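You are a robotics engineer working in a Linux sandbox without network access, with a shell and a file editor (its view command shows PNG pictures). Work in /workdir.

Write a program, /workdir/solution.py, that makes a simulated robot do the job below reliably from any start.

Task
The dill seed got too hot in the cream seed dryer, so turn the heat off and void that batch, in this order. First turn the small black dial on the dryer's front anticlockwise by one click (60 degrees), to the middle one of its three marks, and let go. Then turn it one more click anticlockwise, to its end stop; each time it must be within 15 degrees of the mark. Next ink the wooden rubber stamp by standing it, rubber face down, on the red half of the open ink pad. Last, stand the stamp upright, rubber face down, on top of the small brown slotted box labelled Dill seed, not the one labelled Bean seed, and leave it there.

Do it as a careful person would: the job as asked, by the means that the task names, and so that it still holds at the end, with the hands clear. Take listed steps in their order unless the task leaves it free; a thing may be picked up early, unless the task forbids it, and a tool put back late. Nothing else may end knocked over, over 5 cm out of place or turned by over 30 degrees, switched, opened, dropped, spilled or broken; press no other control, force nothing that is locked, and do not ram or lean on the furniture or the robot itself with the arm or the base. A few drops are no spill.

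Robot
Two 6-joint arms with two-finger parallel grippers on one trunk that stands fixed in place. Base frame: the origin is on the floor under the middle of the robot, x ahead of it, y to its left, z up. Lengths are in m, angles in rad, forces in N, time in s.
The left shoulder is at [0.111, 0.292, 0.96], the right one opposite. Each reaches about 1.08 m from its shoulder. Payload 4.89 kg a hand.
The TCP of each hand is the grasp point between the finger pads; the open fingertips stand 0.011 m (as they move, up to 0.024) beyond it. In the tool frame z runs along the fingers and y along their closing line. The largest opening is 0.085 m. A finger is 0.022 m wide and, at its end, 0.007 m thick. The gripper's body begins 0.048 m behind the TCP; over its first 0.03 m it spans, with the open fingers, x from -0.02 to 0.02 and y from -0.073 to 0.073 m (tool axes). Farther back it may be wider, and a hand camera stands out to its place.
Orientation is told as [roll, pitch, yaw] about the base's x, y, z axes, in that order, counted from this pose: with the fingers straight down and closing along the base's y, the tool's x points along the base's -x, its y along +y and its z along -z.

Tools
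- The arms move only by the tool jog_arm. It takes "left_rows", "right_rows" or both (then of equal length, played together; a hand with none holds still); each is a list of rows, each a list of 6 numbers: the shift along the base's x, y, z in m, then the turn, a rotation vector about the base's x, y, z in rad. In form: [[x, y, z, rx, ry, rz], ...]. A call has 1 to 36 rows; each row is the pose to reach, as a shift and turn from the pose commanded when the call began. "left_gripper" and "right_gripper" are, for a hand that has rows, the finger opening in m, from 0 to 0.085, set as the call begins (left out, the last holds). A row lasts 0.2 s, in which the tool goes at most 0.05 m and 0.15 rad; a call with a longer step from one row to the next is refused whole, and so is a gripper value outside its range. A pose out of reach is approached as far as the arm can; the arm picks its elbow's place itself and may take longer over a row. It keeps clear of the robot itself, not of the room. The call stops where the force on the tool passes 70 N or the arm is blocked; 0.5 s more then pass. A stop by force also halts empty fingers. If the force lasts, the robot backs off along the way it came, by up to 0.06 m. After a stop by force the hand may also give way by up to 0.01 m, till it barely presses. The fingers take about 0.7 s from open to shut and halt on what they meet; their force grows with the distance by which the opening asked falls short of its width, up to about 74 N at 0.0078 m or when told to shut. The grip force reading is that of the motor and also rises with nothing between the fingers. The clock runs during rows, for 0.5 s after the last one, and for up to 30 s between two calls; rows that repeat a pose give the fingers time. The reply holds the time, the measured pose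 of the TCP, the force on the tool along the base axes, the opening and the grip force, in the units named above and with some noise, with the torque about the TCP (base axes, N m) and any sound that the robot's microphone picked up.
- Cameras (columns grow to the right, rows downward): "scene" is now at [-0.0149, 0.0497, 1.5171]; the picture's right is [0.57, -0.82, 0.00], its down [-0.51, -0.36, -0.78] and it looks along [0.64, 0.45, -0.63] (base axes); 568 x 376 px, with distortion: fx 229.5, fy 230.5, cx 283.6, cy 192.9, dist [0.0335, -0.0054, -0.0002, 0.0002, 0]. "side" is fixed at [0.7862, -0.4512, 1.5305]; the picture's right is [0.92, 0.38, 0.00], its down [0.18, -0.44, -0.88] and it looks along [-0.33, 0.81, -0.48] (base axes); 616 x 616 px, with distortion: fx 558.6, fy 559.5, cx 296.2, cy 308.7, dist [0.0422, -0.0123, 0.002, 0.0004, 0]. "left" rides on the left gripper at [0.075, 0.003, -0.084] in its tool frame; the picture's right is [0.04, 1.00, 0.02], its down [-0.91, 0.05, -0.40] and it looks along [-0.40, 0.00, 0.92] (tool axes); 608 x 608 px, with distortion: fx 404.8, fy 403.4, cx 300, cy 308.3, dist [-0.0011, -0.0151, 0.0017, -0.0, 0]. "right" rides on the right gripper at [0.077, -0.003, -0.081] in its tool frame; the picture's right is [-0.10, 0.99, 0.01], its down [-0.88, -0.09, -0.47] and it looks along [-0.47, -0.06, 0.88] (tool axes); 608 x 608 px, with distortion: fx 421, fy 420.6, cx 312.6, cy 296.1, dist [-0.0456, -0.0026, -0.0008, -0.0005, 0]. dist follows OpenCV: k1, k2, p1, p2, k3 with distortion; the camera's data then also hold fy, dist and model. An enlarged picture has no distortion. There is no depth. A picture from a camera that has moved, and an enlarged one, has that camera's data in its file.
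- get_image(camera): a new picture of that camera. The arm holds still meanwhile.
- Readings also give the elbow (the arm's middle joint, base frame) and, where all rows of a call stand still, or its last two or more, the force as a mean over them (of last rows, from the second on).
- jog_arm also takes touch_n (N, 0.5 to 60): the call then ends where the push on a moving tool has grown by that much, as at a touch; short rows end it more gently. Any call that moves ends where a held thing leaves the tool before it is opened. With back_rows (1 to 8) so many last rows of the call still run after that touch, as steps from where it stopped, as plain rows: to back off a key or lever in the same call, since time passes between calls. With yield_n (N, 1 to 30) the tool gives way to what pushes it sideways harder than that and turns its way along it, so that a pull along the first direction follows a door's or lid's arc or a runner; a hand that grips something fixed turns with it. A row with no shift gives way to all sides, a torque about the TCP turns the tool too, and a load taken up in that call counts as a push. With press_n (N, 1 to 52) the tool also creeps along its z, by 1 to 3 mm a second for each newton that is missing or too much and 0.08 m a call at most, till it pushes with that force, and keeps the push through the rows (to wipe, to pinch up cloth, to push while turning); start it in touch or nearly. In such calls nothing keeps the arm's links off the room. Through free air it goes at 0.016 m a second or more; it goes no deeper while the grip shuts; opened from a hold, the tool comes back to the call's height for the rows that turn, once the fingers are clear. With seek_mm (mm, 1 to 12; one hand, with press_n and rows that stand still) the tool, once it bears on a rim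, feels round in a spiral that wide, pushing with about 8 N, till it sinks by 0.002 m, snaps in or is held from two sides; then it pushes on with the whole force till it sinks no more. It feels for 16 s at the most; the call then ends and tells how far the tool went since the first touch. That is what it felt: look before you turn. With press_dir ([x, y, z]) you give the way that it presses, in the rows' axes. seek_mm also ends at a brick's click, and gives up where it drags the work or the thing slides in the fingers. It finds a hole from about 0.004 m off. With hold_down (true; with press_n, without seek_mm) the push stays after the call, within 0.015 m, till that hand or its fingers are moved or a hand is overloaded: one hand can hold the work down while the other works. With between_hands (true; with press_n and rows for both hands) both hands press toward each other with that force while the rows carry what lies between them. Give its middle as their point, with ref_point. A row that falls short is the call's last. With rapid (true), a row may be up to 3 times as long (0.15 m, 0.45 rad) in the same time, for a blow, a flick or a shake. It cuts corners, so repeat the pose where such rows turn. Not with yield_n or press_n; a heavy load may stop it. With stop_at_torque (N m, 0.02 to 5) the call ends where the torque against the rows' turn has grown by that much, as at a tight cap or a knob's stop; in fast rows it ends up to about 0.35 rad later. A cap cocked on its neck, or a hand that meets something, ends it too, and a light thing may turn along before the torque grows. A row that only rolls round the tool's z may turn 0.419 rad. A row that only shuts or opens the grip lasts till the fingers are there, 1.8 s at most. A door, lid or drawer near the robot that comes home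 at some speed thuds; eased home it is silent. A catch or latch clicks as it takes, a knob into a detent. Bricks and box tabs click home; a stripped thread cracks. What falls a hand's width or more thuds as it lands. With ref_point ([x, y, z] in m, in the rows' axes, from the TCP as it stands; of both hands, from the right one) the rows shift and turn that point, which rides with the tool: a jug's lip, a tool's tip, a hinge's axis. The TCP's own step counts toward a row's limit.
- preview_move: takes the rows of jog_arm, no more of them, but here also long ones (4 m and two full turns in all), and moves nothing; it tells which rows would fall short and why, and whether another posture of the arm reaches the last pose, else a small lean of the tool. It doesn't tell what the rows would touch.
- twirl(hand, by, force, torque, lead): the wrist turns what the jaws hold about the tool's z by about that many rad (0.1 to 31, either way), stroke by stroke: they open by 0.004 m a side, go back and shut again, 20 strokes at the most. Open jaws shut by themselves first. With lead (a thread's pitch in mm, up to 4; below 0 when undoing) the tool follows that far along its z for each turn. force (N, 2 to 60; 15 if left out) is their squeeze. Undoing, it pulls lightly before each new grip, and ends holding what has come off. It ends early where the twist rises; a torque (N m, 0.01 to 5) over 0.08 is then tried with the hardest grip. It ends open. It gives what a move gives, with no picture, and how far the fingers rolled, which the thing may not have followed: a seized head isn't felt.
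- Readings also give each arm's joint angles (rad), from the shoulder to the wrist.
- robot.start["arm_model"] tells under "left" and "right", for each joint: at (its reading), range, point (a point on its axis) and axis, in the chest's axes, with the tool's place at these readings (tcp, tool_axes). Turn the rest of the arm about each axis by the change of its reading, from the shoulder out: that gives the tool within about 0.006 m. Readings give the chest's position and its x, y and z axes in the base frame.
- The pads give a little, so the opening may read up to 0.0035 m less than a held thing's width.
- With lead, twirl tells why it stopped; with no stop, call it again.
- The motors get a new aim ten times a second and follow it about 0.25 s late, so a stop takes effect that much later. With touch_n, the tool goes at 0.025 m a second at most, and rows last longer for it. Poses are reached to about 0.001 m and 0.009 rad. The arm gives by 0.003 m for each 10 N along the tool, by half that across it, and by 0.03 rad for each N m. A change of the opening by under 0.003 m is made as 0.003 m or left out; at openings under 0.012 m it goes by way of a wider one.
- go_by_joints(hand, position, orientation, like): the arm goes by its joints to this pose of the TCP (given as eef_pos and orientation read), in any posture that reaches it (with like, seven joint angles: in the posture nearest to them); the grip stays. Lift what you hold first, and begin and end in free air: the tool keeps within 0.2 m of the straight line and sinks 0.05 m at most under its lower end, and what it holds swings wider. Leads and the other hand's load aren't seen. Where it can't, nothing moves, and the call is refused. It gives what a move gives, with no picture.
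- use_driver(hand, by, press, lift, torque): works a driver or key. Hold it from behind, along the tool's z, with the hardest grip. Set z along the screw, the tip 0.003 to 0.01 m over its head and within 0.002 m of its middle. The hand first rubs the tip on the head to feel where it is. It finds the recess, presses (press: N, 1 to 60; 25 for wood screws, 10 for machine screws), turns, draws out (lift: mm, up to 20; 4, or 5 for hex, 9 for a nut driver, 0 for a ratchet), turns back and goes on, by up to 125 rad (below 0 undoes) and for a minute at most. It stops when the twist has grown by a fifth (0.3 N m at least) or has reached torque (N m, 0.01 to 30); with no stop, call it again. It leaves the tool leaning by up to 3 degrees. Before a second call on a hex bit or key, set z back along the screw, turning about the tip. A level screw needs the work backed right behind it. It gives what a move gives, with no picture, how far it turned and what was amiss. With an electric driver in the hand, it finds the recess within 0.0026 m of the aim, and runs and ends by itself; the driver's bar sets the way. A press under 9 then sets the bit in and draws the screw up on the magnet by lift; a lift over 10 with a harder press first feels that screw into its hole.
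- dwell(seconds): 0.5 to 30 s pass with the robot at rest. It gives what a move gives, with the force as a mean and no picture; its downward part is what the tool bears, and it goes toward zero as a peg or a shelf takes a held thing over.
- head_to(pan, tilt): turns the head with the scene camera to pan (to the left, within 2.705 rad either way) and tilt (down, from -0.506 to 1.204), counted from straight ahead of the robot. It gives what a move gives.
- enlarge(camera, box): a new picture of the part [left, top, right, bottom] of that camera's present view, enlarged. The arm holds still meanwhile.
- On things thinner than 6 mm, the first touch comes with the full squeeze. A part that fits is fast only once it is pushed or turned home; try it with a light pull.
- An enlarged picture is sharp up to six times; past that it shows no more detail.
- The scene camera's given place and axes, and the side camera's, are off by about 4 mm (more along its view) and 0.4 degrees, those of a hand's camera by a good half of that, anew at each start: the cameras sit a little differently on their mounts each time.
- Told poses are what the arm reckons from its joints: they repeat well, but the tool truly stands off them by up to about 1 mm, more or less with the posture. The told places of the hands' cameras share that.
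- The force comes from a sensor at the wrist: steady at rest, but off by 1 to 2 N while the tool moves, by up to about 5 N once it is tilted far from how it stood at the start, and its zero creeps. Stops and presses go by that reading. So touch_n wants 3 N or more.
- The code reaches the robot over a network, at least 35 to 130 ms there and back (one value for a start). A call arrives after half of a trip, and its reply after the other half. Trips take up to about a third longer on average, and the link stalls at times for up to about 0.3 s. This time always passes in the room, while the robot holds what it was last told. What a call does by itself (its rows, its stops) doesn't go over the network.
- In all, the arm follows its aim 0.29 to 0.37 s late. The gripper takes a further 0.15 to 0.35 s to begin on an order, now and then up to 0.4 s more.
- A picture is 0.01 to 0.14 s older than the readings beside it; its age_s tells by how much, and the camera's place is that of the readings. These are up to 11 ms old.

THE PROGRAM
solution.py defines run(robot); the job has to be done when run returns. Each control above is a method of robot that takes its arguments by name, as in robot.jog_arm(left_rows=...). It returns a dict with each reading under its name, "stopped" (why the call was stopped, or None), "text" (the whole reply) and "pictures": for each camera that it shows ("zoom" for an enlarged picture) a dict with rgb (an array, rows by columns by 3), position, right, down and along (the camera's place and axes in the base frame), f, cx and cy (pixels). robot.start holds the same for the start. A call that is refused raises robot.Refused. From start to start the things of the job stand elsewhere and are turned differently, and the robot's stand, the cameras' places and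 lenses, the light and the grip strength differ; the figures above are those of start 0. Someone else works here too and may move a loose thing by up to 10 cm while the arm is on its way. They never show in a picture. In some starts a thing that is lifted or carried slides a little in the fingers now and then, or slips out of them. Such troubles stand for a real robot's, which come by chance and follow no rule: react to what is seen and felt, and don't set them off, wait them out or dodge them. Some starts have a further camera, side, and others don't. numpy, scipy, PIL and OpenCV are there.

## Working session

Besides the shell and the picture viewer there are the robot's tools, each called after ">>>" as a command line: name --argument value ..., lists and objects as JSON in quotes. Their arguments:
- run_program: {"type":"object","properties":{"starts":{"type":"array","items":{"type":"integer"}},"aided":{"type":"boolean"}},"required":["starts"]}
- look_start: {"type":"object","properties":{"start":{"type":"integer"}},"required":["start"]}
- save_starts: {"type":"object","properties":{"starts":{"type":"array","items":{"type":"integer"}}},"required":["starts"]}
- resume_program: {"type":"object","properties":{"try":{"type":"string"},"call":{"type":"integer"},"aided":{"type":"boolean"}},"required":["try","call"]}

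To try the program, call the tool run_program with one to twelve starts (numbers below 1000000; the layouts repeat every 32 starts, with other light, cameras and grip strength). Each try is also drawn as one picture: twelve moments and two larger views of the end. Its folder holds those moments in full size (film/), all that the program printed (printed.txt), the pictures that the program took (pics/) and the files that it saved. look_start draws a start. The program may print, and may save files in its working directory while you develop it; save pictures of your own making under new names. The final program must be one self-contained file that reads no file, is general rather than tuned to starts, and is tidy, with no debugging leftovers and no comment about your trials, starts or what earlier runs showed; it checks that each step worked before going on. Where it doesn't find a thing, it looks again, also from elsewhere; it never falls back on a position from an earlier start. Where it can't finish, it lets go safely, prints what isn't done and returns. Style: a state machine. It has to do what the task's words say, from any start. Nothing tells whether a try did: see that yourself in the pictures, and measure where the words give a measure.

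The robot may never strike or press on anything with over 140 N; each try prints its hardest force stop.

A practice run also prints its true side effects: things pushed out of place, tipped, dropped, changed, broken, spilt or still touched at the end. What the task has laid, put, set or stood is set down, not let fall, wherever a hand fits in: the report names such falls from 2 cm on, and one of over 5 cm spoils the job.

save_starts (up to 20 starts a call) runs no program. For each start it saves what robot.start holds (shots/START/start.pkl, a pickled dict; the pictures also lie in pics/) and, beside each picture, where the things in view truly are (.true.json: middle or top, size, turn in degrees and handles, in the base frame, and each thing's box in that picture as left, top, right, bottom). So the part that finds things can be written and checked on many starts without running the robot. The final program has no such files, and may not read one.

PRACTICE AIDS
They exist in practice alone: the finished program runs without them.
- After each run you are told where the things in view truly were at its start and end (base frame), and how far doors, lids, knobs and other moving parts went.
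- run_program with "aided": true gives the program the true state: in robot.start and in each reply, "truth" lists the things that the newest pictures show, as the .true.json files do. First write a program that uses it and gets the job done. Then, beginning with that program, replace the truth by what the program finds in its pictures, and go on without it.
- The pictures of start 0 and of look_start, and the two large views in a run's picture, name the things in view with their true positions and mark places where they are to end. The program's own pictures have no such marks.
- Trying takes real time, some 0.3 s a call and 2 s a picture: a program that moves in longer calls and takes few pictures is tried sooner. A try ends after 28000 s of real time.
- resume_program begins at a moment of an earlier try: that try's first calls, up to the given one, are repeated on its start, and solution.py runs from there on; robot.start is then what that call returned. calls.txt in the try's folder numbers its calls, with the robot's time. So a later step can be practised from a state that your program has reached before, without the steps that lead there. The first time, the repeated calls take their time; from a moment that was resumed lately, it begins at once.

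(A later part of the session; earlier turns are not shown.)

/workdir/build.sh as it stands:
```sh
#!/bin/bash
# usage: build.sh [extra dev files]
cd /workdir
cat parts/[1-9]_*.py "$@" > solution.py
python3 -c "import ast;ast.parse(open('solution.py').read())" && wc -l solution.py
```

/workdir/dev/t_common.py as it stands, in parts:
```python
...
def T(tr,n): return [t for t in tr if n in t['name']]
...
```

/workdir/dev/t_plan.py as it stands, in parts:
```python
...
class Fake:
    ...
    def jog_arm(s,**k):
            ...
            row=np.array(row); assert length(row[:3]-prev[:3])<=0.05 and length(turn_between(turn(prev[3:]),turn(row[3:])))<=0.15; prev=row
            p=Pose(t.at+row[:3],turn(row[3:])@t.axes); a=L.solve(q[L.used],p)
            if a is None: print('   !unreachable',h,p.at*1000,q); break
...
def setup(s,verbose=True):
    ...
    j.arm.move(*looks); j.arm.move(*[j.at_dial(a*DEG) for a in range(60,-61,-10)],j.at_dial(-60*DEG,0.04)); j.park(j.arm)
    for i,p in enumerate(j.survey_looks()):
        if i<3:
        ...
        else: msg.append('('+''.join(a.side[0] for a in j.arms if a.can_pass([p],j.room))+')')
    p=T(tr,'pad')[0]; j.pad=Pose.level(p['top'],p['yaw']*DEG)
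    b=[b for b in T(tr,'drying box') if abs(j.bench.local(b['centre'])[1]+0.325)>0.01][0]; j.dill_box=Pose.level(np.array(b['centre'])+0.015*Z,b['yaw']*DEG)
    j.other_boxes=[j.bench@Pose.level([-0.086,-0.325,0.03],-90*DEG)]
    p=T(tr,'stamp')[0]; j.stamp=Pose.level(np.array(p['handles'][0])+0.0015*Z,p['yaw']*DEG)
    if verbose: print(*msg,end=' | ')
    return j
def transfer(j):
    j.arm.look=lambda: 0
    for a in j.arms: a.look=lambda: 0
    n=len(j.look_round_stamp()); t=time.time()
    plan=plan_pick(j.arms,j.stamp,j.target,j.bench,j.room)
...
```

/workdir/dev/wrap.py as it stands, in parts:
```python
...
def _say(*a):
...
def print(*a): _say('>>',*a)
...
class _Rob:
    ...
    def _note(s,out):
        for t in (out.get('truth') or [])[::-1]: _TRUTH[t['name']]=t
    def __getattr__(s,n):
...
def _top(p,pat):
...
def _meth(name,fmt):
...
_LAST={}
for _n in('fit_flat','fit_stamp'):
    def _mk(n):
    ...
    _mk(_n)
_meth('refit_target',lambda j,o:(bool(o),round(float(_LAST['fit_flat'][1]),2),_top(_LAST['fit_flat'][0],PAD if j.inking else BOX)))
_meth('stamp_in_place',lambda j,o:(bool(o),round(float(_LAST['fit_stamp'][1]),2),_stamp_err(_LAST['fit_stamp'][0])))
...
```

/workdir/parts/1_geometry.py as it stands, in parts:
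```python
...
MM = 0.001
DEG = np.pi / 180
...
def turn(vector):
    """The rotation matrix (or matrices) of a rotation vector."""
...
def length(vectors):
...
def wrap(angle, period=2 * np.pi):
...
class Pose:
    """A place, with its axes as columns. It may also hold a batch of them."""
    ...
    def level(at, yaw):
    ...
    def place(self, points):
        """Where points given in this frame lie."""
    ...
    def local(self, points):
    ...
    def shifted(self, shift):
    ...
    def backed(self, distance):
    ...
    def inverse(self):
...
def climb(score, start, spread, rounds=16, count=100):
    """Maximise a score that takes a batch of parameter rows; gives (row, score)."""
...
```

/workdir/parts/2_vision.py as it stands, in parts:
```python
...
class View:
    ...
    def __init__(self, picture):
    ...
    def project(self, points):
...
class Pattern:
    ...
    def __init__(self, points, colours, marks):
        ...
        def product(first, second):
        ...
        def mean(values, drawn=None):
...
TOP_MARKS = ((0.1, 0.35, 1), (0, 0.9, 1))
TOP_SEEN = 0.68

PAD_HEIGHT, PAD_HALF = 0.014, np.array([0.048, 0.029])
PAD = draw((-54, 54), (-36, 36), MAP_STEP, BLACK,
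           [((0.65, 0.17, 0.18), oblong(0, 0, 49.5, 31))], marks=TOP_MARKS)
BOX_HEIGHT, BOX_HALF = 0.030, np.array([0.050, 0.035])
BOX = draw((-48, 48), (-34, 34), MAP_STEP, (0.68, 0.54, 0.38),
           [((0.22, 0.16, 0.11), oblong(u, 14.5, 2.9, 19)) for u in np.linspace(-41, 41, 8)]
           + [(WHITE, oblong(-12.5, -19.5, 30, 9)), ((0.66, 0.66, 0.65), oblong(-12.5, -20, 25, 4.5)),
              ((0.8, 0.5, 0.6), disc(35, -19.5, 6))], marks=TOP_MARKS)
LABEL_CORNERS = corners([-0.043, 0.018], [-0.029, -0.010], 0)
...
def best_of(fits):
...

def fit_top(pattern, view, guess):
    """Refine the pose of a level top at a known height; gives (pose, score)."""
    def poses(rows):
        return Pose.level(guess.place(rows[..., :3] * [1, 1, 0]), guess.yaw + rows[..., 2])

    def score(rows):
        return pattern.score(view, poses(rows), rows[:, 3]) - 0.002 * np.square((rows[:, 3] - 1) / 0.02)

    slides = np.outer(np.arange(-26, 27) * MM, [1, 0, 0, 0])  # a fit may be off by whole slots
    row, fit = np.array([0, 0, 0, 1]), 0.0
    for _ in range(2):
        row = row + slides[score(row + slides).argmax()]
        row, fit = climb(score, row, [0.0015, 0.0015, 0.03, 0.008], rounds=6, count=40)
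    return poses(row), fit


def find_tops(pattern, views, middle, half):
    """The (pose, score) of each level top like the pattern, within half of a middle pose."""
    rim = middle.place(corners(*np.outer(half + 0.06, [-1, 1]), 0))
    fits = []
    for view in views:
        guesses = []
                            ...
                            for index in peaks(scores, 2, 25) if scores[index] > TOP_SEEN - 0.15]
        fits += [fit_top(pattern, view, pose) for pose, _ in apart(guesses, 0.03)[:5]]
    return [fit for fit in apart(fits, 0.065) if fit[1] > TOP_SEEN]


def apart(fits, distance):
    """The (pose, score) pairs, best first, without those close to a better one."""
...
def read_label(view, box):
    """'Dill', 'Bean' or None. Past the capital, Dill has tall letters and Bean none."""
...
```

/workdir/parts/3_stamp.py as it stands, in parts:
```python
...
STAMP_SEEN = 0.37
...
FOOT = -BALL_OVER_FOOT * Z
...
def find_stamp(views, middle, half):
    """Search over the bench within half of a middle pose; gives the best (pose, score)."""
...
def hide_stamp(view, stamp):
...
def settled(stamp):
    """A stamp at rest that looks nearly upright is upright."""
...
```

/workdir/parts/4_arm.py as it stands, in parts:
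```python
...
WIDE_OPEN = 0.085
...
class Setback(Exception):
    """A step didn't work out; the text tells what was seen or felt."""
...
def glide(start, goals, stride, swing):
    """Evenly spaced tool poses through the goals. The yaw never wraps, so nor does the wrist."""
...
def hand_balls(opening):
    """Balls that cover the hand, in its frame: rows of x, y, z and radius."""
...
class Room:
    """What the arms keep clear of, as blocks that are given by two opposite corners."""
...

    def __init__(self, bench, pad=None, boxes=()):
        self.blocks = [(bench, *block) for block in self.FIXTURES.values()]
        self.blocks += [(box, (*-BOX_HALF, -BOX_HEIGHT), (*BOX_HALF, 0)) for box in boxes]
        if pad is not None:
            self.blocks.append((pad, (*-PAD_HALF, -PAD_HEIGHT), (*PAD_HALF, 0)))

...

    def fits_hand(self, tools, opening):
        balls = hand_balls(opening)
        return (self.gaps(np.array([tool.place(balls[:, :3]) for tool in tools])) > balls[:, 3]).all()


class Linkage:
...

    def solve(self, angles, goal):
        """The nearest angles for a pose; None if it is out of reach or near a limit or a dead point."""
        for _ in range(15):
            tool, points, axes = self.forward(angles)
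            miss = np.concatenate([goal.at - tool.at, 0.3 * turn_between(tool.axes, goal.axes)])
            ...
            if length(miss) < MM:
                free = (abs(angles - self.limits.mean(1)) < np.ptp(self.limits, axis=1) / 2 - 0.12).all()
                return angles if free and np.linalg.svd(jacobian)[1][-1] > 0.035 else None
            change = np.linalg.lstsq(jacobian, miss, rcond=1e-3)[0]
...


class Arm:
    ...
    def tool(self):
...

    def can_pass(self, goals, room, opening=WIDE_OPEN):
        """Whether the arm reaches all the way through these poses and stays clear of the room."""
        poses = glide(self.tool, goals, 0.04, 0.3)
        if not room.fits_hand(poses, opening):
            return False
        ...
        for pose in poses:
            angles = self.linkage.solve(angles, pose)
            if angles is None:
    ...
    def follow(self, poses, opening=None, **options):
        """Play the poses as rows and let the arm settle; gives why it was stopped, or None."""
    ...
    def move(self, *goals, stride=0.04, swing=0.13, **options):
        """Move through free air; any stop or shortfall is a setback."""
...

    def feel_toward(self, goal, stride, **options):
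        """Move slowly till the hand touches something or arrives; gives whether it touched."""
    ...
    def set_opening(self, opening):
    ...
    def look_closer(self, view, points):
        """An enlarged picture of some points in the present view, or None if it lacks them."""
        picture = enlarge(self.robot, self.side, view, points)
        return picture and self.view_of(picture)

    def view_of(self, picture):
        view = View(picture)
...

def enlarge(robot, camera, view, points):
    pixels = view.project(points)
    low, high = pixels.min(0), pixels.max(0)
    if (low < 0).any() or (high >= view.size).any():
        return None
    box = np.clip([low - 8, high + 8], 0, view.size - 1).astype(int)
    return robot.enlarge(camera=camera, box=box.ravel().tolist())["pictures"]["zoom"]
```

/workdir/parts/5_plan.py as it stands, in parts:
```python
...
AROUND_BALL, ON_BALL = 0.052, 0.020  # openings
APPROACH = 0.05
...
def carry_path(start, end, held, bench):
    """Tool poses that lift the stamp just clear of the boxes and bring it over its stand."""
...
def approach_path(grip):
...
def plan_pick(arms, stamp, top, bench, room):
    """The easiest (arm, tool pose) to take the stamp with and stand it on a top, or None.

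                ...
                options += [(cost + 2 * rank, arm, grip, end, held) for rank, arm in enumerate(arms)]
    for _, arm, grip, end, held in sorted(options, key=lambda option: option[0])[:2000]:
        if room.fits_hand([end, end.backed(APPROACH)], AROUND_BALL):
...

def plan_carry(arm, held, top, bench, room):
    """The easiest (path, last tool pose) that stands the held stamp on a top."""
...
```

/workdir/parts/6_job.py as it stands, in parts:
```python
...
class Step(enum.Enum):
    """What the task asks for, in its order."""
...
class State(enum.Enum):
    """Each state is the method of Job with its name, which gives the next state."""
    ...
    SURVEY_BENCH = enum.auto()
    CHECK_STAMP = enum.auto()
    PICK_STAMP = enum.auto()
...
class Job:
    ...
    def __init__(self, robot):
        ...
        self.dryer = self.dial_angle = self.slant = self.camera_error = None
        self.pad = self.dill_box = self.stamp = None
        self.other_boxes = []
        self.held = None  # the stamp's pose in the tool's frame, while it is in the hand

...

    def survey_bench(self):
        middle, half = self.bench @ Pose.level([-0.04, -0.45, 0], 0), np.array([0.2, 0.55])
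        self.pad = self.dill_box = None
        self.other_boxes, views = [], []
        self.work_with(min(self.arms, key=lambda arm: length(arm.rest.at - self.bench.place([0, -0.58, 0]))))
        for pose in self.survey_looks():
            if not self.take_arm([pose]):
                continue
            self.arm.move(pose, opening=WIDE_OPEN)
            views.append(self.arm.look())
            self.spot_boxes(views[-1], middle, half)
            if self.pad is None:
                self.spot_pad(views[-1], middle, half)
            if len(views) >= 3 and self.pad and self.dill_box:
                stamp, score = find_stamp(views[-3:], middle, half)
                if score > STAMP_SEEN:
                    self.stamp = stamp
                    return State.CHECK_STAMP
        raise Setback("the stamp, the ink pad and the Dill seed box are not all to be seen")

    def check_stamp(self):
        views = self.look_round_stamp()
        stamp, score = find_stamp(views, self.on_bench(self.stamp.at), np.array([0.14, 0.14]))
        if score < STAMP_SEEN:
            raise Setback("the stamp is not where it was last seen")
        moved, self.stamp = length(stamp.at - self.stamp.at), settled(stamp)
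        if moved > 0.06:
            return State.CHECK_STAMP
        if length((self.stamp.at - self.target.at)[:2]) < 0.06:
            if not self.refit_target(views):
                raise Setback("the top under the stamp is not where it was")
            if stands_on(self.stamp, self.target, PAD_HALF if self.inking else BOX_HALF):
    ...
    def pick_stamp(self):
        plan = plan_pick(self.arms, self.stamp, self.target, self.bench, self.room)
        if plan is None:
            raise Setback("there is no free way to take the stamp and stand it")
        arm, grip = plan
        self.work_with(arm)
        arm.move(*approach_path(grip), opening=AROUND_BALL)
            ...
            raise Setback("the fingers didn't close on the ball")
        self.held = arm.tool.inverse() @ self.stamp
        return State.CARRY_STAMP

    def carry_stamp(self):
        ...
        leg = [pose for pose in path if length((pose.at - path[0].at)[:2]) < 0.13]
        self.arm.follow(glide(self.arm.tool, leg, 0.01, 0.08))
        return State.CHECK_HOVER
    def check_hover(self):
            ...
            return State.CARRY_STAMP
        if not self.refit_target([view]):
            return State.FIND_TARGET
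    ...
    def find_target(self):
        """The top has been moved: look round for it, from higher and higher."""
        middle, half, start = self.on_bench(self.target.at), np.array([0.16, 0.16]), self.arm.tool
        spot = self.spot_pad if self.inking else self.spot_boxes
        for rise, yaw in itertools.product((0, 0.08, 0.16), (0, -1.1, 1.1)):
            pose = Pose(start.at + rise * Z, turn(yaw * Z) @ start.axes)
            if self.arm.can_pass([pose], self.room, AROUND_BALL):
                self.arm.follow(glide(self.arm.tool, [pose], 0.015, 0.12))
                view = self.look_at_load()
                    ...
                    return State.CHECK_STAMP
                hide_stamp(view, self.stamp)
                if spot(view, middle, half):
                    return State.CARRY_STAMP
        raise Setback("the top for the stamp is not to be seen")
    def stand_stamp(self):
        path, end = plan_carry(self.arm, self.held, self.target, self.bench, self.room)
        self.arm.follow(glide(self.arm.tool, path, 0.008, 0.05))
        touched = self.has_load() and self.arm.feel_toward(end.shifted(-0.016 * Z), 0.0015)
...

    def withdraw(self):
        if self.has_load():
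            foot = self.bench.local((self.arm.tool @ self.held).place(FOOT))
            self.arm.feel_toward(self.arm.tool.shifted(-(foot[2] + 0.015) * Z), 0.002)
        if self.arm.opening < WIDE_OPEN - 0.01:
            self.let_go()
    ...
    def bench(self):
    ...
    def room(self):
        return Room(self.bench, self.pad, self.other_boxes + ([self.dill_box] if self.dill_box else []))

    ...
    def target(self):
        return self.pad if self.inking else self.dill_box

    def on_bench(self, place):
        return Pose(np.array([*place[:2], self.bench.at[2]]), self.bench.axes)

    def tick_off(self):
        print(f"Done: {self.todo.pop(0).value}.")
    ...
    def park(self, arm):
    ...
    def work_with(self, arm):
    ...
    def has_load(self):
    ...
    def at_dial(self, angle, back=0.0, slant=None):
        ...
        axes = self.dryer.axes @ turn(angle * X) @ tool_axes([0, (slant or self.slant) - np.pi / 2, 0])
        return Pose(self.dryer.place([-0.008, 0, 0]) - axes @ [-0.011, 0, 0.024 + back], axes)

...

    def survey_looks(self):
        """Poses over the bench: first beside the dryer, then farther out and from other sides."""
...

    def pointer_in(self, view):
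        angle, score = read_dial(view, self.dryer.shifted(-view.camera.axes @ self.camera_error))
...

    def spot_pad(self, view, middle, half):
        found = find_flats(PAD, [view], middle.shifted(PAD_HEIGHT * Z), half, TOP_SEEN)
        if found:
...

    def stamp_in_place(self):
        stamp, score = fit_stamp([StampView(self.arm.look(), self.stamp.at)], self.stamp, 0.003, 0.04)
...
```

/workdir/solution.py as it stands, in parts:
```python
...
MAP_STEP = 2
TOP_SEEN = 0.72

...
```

```bash
cd /workdir && python3 - <<'E'
s=open('parts/2_vision.py').read()
a=s.index('def fit_top'); b=s.index('def find_tops')
s=s[:a]+'''def fit_top(pattern, view, guess):
    """Refine the pose of a level top at a known height; gives (pose, score)."""
    def poses(rows):
        return Pose.level(guess.at + rows[..., :3] * [1, 1, 0], guess.yaw + rows[..., 2])

    def score(rows):
        return pattern.score(view, poses(rows), rows[:, 3]) - 0.002 * np.square((rows[:, 3] - 1) / 0.02)

    row, fit = climb(score, [0, 0, 0, 1], [0.002, 0.002, 0.03, 0.008], rounds=7, count=40)
    return poses(row), fit


def slide_top(pattern, view, guess):
    """Refine a rough guess, which on a box may be off by whole slots; gives (pose, score)."""
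    top, _ = fit_top(pattern, view, guess)
    places = top.place(np.outer(np.arange(-50, 51) * MM, X))
    scores = pattern.score(view, Pose.level(places, np.full(len(places), top.yaw)))
    return fit_top(pattern, view, Pose(places[scores.argmax()], top.axes))


'''+s[b:]
s=s.replace("fits += [fit_top(","fits += [slide_top(").replace("TOP_SEEN = 0.68","TOP_SEEN = 0.72")
open('parts/2_vision.py','w').write(s)

s=open('parts/4_arm.py').read()
s=s.replace('''    def fits_hand(self, tools, opening):
        balls = hand_balls(opening)
        return (self.gaps(np.array([tool.place(balls[:, :3]) for tool in tools])) > balls[:, 3]).all()
''','''    def fits_hand(self, tools, opening, spare=False):
        balls = hand_balls(opening)
        gaps = self.gaps(np.array([tool.place(balls[:, :3]) for tool in tools]))
        return (gaps > balls[:, 3] * (1.1 if spare else 0.9)).all()
''')
s=s.replace("def solve(self, angles, goal):","def solve(self, angles, goal, spare):")
s=s.replace('''        for _ in range(15):
''','''        margin, agility = (0.35, 0.06) if spare else (0.08, 0.03)
        for _ in range(15):
''')
s=s.replace("free = (abs(angles - self.limits.mean(1)) < np.ptp(self.limits, axis=1) / 2 - 0.12).all()","free = np.minimum(angles - self.limits[:, 0], self.limits[:, 1] - angles).min() > margin")
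s=s.replace("[1][-1] > 0.035 else","[1][-1] > agility else")
s=s.replace('''    def can_pass(self, goals, room, opening=WIDE_OPEN):
        """Whether the arm reaches all the way through these poses and stays clear of the room."""''','''    def can_pass(self, goals, room, opening=WIDE_OPEN, spare=False):
        """Whether the arm gets through these poses clear of the room, if asked with some to spare."""''')
s=s.replace("room.fits_hand(poses, opening):","room.fits_hand(poses, opening, spare):").replace("self.linkage.solve(angles, pose)","self.linkage.solve(angles, pose, spare)")
open('parts/4_arm.py','w').write(s)

s=open('parts/5_plan.py').read()
a=s.index('    for _, arm, grip, end, held in sorted'); b=s.index('def plan_carry')
s=s[:a]+'''    options.sort(key=lambda option: option[0])
    for spare, (_, arm, grip, end, held) in itertools.product((True, False), options[:1500]):
        if room.fits_hand([grip, end], AROUND_BALL, spare):
            way = [*approach_path(grip), grip, *carry_path(grip, end, held, bench), end, end.backed(APPROACH)]
            if arm.can_pass(way, room, AROUND_BALL, spare):
                return arm, grip
    raise Setback("there is no free way to take the stamp and stand it")


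'''+s[b:]
s=s.replace("stand it on a top, or None.","stand it on a top.")
open('parts/5_plan.py','w').write(s)

s=open('parts/6_job.py').read()
s=s.replace("    CHECK_STAMP = enum.auto()","    READ_LABELS = enum.auto()\n    CHECK_STAMP = enum.auto()")
s=s.replace('''        self.pad = self.dill_box = self.stamp = None
        self.other_boxes = []
''','''        self.tops = {}  # where the stamp is to stand, by step
        self.other_boxes = []
        self.stamp = self.taken_at = None
''')
a=s.index('    def survey_bench'); b=s.index('    def check_stamp')
s=s[:a]+'''    def survey_bench(self):
        self.tops, self.other_boxes, self.stamp = {}, [], None
        self.work_with(min(self.arms, key=lambda arm: length(arm.rest.at - self.bench.place([0, -0.58, 0]))))
        pads, boxes, half = [], [], np.array([0.17, 0.42])
        for middle, views in self.bench_views():
            if self.stamp is None:
                stamp, score = find_stamp(views, middle, half)
                self.stamp = settled(stamp) if score > STAMP_SEEN else None
            if self.stamp:
                for view in views:
                    hide_stamp(view, self.stamp)
            pads = pads or find_tops(PAD, views, middle.shifted(PAD_HEIGHT * Z), half)
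            boxes = apart(boxes + find_tops(BOX, views, middle.shifted(BOX_HEIGHT * Z), half), 0.065)
            if self.stamp and pads and len(boxes) > 1:
                break
        if not (self.stamp and pads and boxes):
            raise Setback("the stamp, the ink pad and the boxes are not all to be seen")
        self.tops[Step.INK], self.other_boxes = pads[0][0], [box for box, _ in boxes[:2]]
        return State.READ_LABELS

    def read_labels(self):
        """Of two boxes, one label is enough, as the stamp may cover the other."""
        names = [self.label_of(box) for box in self.other_boxes]
        for index, name in enumerate(names):
            others = names[:index] + names[index + 1:]
            if (name == "Dill" and "Dill" not in others) or (name is None and others == ["Bean"]):
                self.tops[Step.VOID] = self.other_boxes.pop(index)
                return State.CHECK_STAMP
        raise Setback(f"the boxes' labels read {names}")

'''+s[b:]
s=s.replace("if not self.refit_target(views):","if not self.spot_target(views):").replace("if not self.refit_target([view]):","if not self.spot_target([view]):")
s=s.replace('''        plan = plan_pick(self.arms, self.stamp, self.target, self.bench, self.room)
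        if plan is None:
            raise Setback("there is no free way to take the stamp and stand it")
        arm, grip = plan
''','''        arm, grip = plan_pick(self.arms, self.stamp, self.target, self.bench, self.room)
''')
s=s.replace("        self.held = arm.tool.inverse() @ self.stamp\n        return State.CARRY","        self.held, self.taken_at = arm.tool.inverse() @ self.stamp, arm.tool\n        return State.CARRY")
s=s.replace('''        middle, half, start = self.on_bench(self.target.at), np.array([0.16, 0.16]), self.arm.tool
        spot = self.spot_pad if self.inking else self.spot_boxes
''','''        start = self.arm.tool
''')
s=s.replace('''                hide_stamp(view, self.stamp)
                if spot(view, middle, half):
''','''                if self.spot_target([view]):
''')
s=s.replace('''            foot = self.bench.local((self.arm.tool @ self.held).place(FOOT))
            self.arm.feel_toward(self.arm.tool.shifted(-(foot[2] + 0.015) * Z), 0.002)
''','''            self.arm.carry(carry_path(self.arm.tool, self.taken_at, self.held, self.bench))
        if self.has_load():
            self.arm.feel_toward(self.taken_at.shifted(-0.016 * Z), 0.002)
''')
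s=s.replace('''    def withdraw(self):
''','''    def withdraw(self):
        """Set a held stamp down where it was taken from, let go and move clear."""
''')
s=s.replace("self.arm.follow(glide(self.arm.tool, leg, 0.01, 0.08))","self.arm.carry(leg)").replace("self.arm.follow(glide(self.arm.tool, [pose], 0.015, 0.12))","self.arm.carry([pose])").replace("self.arm.follow(glide(self.arm.tool, path, 0.008, 0.05))","self.arm.carry(path)")
s=s.replace("return Room(self.bench, self.pad, self.other_boxes + ([self.dill_box] if self.dill_box else []))","return Room(self.bench, self.tops.get(Step.INK), [self.tops.get(Step.VOID), *self.other_boxes])")
s=s.replace("return self.pad if self.inking else self.dill_box","return self.tops[self.todo[0]]")
s=s.replace("[-0.008, 0, 0]","[-0.0105, 0, 0]")
a=s.index('    def survey_looks'); b=s.index('    def pointer_in')
s=s[:a]+'''    def bench_views(self):
        """Each (middle, pictures) of a stretch of the bench: beside the dryer, then farther out."""
        for x, y, yaw in ((-0.04, -0.52, 0), (-0.04, -0.25, 30), (-0.04, -0.75, -30), (0.08, -0.58, 0)):
            views = []
            for aside in (0.17, 0, -0.17):
                pose = self.looking_at(self.bench.place([x - 0.03, y + aside, 0]), 0.29, (0, -14, yaw))
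                if self.take_arm([pose]):
                    self.arm.move(pose, opening=WIDE_OPEN)
                    views.append(self.arm.look())
            if len(views) > 1:
                yield self.bench @ Pose.level([x, y, 0], 0), views

    def views_of(self, place, distance):
        """Pictures of a place from one side after another."""
        for orientation in ((0, 0, 0), (-14, -12, -25), (14, -12, 25), (0, -25, 0), (-12, -30, 0),
                            (12, -30, 0), (0, -40, 0), (0, 20, 0)):
            pose = self.looking_at(place, distance, orientation)
            if self.arm.can_pass([pose], self.room, spare=True):
                self.arm.move(pose, opening=WIDE_OPEN)
                yield self.arm.look()

'''+s[b:]
s=s.replace('''        views = self.look_round_stamp()
        stamp, score = find_stamp(views, self.on_bench(self.stamp.at), np.array([0.14, 0.14]))
''','''        middle = Pose(np.append(self.stamp.at[:2], self.bench.at[2]), self.bench.axes)
        views = list(itertools.islice(self.views_of(middle.at + 0.05 * Z, 0.15), 3))
        if len(views) < 2:
            raise Setback("the hand can't get a good look at the stamp")
        stamp, score = find_stamp(views, middle, np.array([0.14, 0.14]))
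''')
a=s.index('    def on_bench'); b=s.index('    def tick_off'); s=s[:a]+s[b:]
a=s.index('    def spot_pad'); b=s.index('    def stamp_in_place')
s=s[:a]+'''    def label_of(self, box):
        for view in self.views_of(box.at, 0.2):
            closer = self.arm.look_closer(view, box.place(LABEL_CORNERS))
            if closer:
                hide_stamp(view, self.stamp)
                hide_stamp(closer, self.stamp)
                top, score = fit_top(BOX, view, box)
                name = score > TOP_SEEN and read_label(closer, top)
                if name:
                    return name
        return None

    def spot_target(self, views):
        """Find the top for the stamp again, at its known place or moved; gives whether it is seen."""
        for view in views:
            hide_stamp(view, self.stamp)
        pattern = PAD if self.inking else BOX
        unmoved, score = best_of(fit_top(pattern, view, self.target) for view in views)
        fits = [(unmoved, score + 0.12), *find_tops(pattern, views, self.target, np.array([0.12, 0.12]))]
        top, score = best_of(fit for fit in fits
                             if all(length(fit[0].at - box.at) > 0.05 for box in self.other_boxes))
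        if score > TOP_SEEN:
            self.tops[self.todo[0]] = top
        return score > TOP_SEEN

'''+s[b:]
open('parts/6_job.py','w').write(s)

s=open('parts/4_arm.py').read()
s=s.replace('''    def feel_toward(''','''    def carry(self, goals):
        """Move gently with a load; the caller sees whether it is still held."""
        self.follow(glide(self.tool, goals, 0.01, 0.08))

    def feel_toward(''')
s=s.replace("def __init__(self, bench, pad=None, boxes=()):","def __init__(self, bench, pad, boxes):").replace("(*BOX_HALF, 0)) for box in boxes]","(*BOX_HALF, 0)) for box in boxes if box]").replace("        if pad is not None:","        if pad:")
a=s.index('        picture = enlarge('); b=s.index('    def view_of')
s=s[:a]+'''        pixels = view.project(points)
        box = np.array([pixels.min(0) - 12, pixels.max(0) + 12], int)
        if (box < 0).any() or (box >= view.size).any():
            return None
        return self.view_of(self.robot.enlarge(camera=self.side, box=box.ravel().tolist())["pictures"]["zoom"])

'''+s[b:]
s=s[:s.index('def enlarge(robot')]
open('parts/4_arm.py','w').write(s)

s=open('dev/wrap.py').read()
s=s.replace('find_flats','find_tops').replace("'fit_flat',","").replace("for _n in('fit_stamp'):","for _n in('fit_stamp','best_of'):")
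s=s.replace("_meth('refit_target',lambda j,o:(bool(o),round(float(_LAST['fit_flat'][1]),2),_top(_LAST['fit_flat'][0],PAD if j.inking else BOX)))","_meth('spot_target',lambda j,o:(bool(o),round(float(_LAST['best_of'][1]),2),_top(j.target,PAD if j.inking else BOX)))")
s=s.replace("        for t in (out.get('truth') or [])[::-1]: _TRUTH[t['name']]=t","        if out.get('pictures'): _TRUTH.pop('rubber stamp',None)\n        for t in (out.get('truth') or [])[::-1]:\n            if not (t['name']=='seed drying box' and _JOB[0] and _JOB[0].dryer and length(_JOB[0].bench.local(t['centre'])[:2]-[-0.086,-0.325])<0.02): _TRUTH[t['name']]=t")
s=s.replace("[-900:]","[-500:]")
open('dev/wrap.py','w').write(s)
E
cat > dev/drop.py <<'E'


# ---- development: drop the stamp once, from a tilted hand, to practise the recovery
_rng=np.random.default_rng(); _LEG=[int(_rng.integers(1,5))]
_carry=Job.check_hover
def _hover(self):
    _LEG[0]-=1
    if _LEG[0]==0 and self.has_load():
        t=self.arm.tool
        for _ in range(40):
            a=_rng.uniform(0,6.28); p=Pose(t.at+0.004*Z,turn(np.array([np.cos(a),np.sin(a),0])*_rng.uniform(0.7,0.95))@t.axes)
            if self.arm.can_pass([p],self.room,0.05): break
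        _say('>> DROP',self.todo[0].name,'dir',round(a/DEG))
        self.arm.move(p); self.arm.set_opening(0.05); self.arm.move(p.backed(0.03)); self.arm.move(t.shifted(0.04*Z),opening=ON_BALL)
    return _carry(self)
Job.check_hover=_hover
Job.MOST_SETBACKS=3
E
python3 - <<'E'
s=open('/workdir/dev/t_plan.py').read()
s=s.replace("L.solve(q[L.used],p)","L.solve(q[L.used],p,False)")
a=s.index("    for i,p in enumerate(j.survey_looks())"); b=s.index("    p=T(tr,'pad')")
s=s[:a]+'''    for a in j.arms: a.look=lambda a=a: a.side[0]
    j.work_with(min(j.arms, key=lambda arm: length(arm.rest.at - j.bench.place([0, -0.58, 0]))))
    msg+=[''.join(v) for m,v in itertools.islice(j.bench_views(),4 if verbose else 1)]
    if verbose: j.park(j.arm); j.work_with(min(j.arms, key=lambda arm: length(arm.rest.at - j.bench.place([0, -0.58, 0])))); next(j.bench_views())
'''+s[b:]
s=s.replace("j.pad=","j.tops[Step.INK]=").replace("j.dill_box=","j.tops[Step.VOID]=").replace("len(j.look_round_stamp())","nviews(j,j.stamp.at*[1,1,0]+(j.bench.at[2]+0.05)*Z,0.15)")
s=s.replace("def transfer","def nviews(j,p,d): return len(list(itertools.islice(j.views_of(p,d),3)))\ndef transfer")
s=s.replace("    if verbose: print(*msg","    if verbose: print(*msg,nviews(j,j.other_boxes[0].at,0.2),nviews(j,j.tops[Step.VOID].at,0.2)")
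open('/workdir/dev/t_plan.py','w').write(s)
E
cd /workdir/dev && OMP_NUM_THREADS=1 python3 t_plan.py | cut -c1-170; cd ..; ./build.sh dev/wrap.py dev/drop.py
```

```text
0 43 left 45 lll lll lll lll 3 3 | 3 l [0, 0, 4]>[0, 0, 8] d6 0.2s | 3 l [0, 0, 38]>[0, 0, -24] d6 0.3s | 3
1 7 left 45 rrr lll lrr rrr 3 3 | 3 r [0, 0, 37]>[0, 0, -51] d6 0.2s | 3 r [0, -15, -81]>[0, -15, 23] d6 0.4s | 3
2 1 left 45 rrr rrr rrr rrr 3 3 | 3 r [0, 0, -26]>[0, 0, 12] d6 0.2s | 3 r [0, 0, 42]>[0, 0, -45] d6 0.2s | 3
3 6 left 45 rrr rrr rrr rrr 3 3 | 3 r [0, 0, -36]>[0, 0, 38] d6 0.3s | 3 r [0, 0, -7]>[0, 0, -6] d6 0.2s | 3
4 6 left 45 rrr lll lrr rrr 3 3 | 3 r [0, 0, -1]>[0, 0, 3] d6 0.2s | 3 r [0, 0, 3]>[0, 0, -24] d6 0.2s | 3
5 -41 left 45 rrr rrr rrr rrr 3 3 | 3 r [0, 0, -38]>[0, 0, 30] d6 0.2s | 3 r [0, 0, 0]>[0, 0, 14] d6 0.3s | 3
6 -45 left 45 rrr rrr rrr rrr 3 3 | 3 r [0, 0, 14]>[0, 0, -16] d6 0.3s | 3 r [0, 0, 29]>[0, 0, -30] d6 0.2s | 3
7 1 left 45 rrr lll lrr rrr 3 3 | 3 r [0, 0, 12]>[0, 0, -12] d6 0.3s | 3 r [0, 0, 3]>[0, 0, 4] d6 0.2s | 3
8 3 left 45 rrr lll lrr rrr 3 3 | 3 r [0, 0, -31]>[0, 0, 40] d6 0.3s | 3 r [0, 0, 10]>[0, 0, -1] d6 0.3s | 3
9 4 left 45 rrr lll lrr rrr 3 3 | 3 r [0, 0, -35]>[0, 0, 23] d6 0.3s | 3 r [0, 0, -37]>[0, 0, 32] d6 0.3s | 3
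10 1 left 45 rrr lll lrr rrr 3 3 | 3 r [0, 0, 38]>[0, 0, -32] d6 0.2s | 3 r [0, 0, -17]>[0, 0, 9] d6 0.2s | 3
11 2 left 45 rrr lll lrr rrr 3 3 | 3 r [0, 0, -25]>[0, 0, 13] d6 0.2s | 3 r [0, 0, -32]>[0, 0, 41] d6 0.2s | 3
12 1 left 45 rrr lll lrr rrr 3 3 | 3 r [0, 0, 34]>[0, 0, -39] d6 0.2s | 3 r [0, 0, 6]>[0, 0, -19] d6 0.3s | 3
13 0 left 45 rrr lll lrr rrr 3 3 | 3 r [0, 0, 45]>[0, 0, -40] d6 0.2s | 3 r [0, 0, -40]>[0, 0, 45] d6 0.3s | 3
14 0 left 45 rrr rrr rrr rrr 3 3 | 3 r [0, 0, 2]>[0, 0, 11] d6 0.3s | 3 r [0, 0, 41]>[0, 0, -43] d6 0.2s | 3
15 -7 left 45 rrr lll lrr rrr 3 3 | 3 r [0, 0, 17]>[0, 0, -25] d6 0.2s | 3 r [0, 0, -10]>[0, 0, 5] d6 0.2s | 3
16 43 left 45 lll lll lll lll 3 3 | 3 l [0, 0, -8]>[0, 0, -2] d6 0.2s | 3 l [0, 0, -32]>[0, 0, 34] d6 0.3s | 3
17 39 left 45 lll lll ll lll 3 3 | 3 l [0, 0, 1]>[0, 0, 6] d6 0.3s | 3 l [0, 0, 36]>[0, 0, -41] d6 0.2s | 3
18 1 left 45 rrr lll lrr rrr 3 3 | 3 r [0, 0, 27]>[0, 0, -22] d6 0.2s | 3 r [0, 0, -7]>[0, 0, -6] d6 0.2s | 3
19 45 left 45 lll lll lll lll 3 3 | 3 l [0, 0, 6]>[0, 0, -4] d6 0.2s | 3 l [0, 0, -4]>[0, 0, -2] d6 0.3s | 3
1443 solution.py
```

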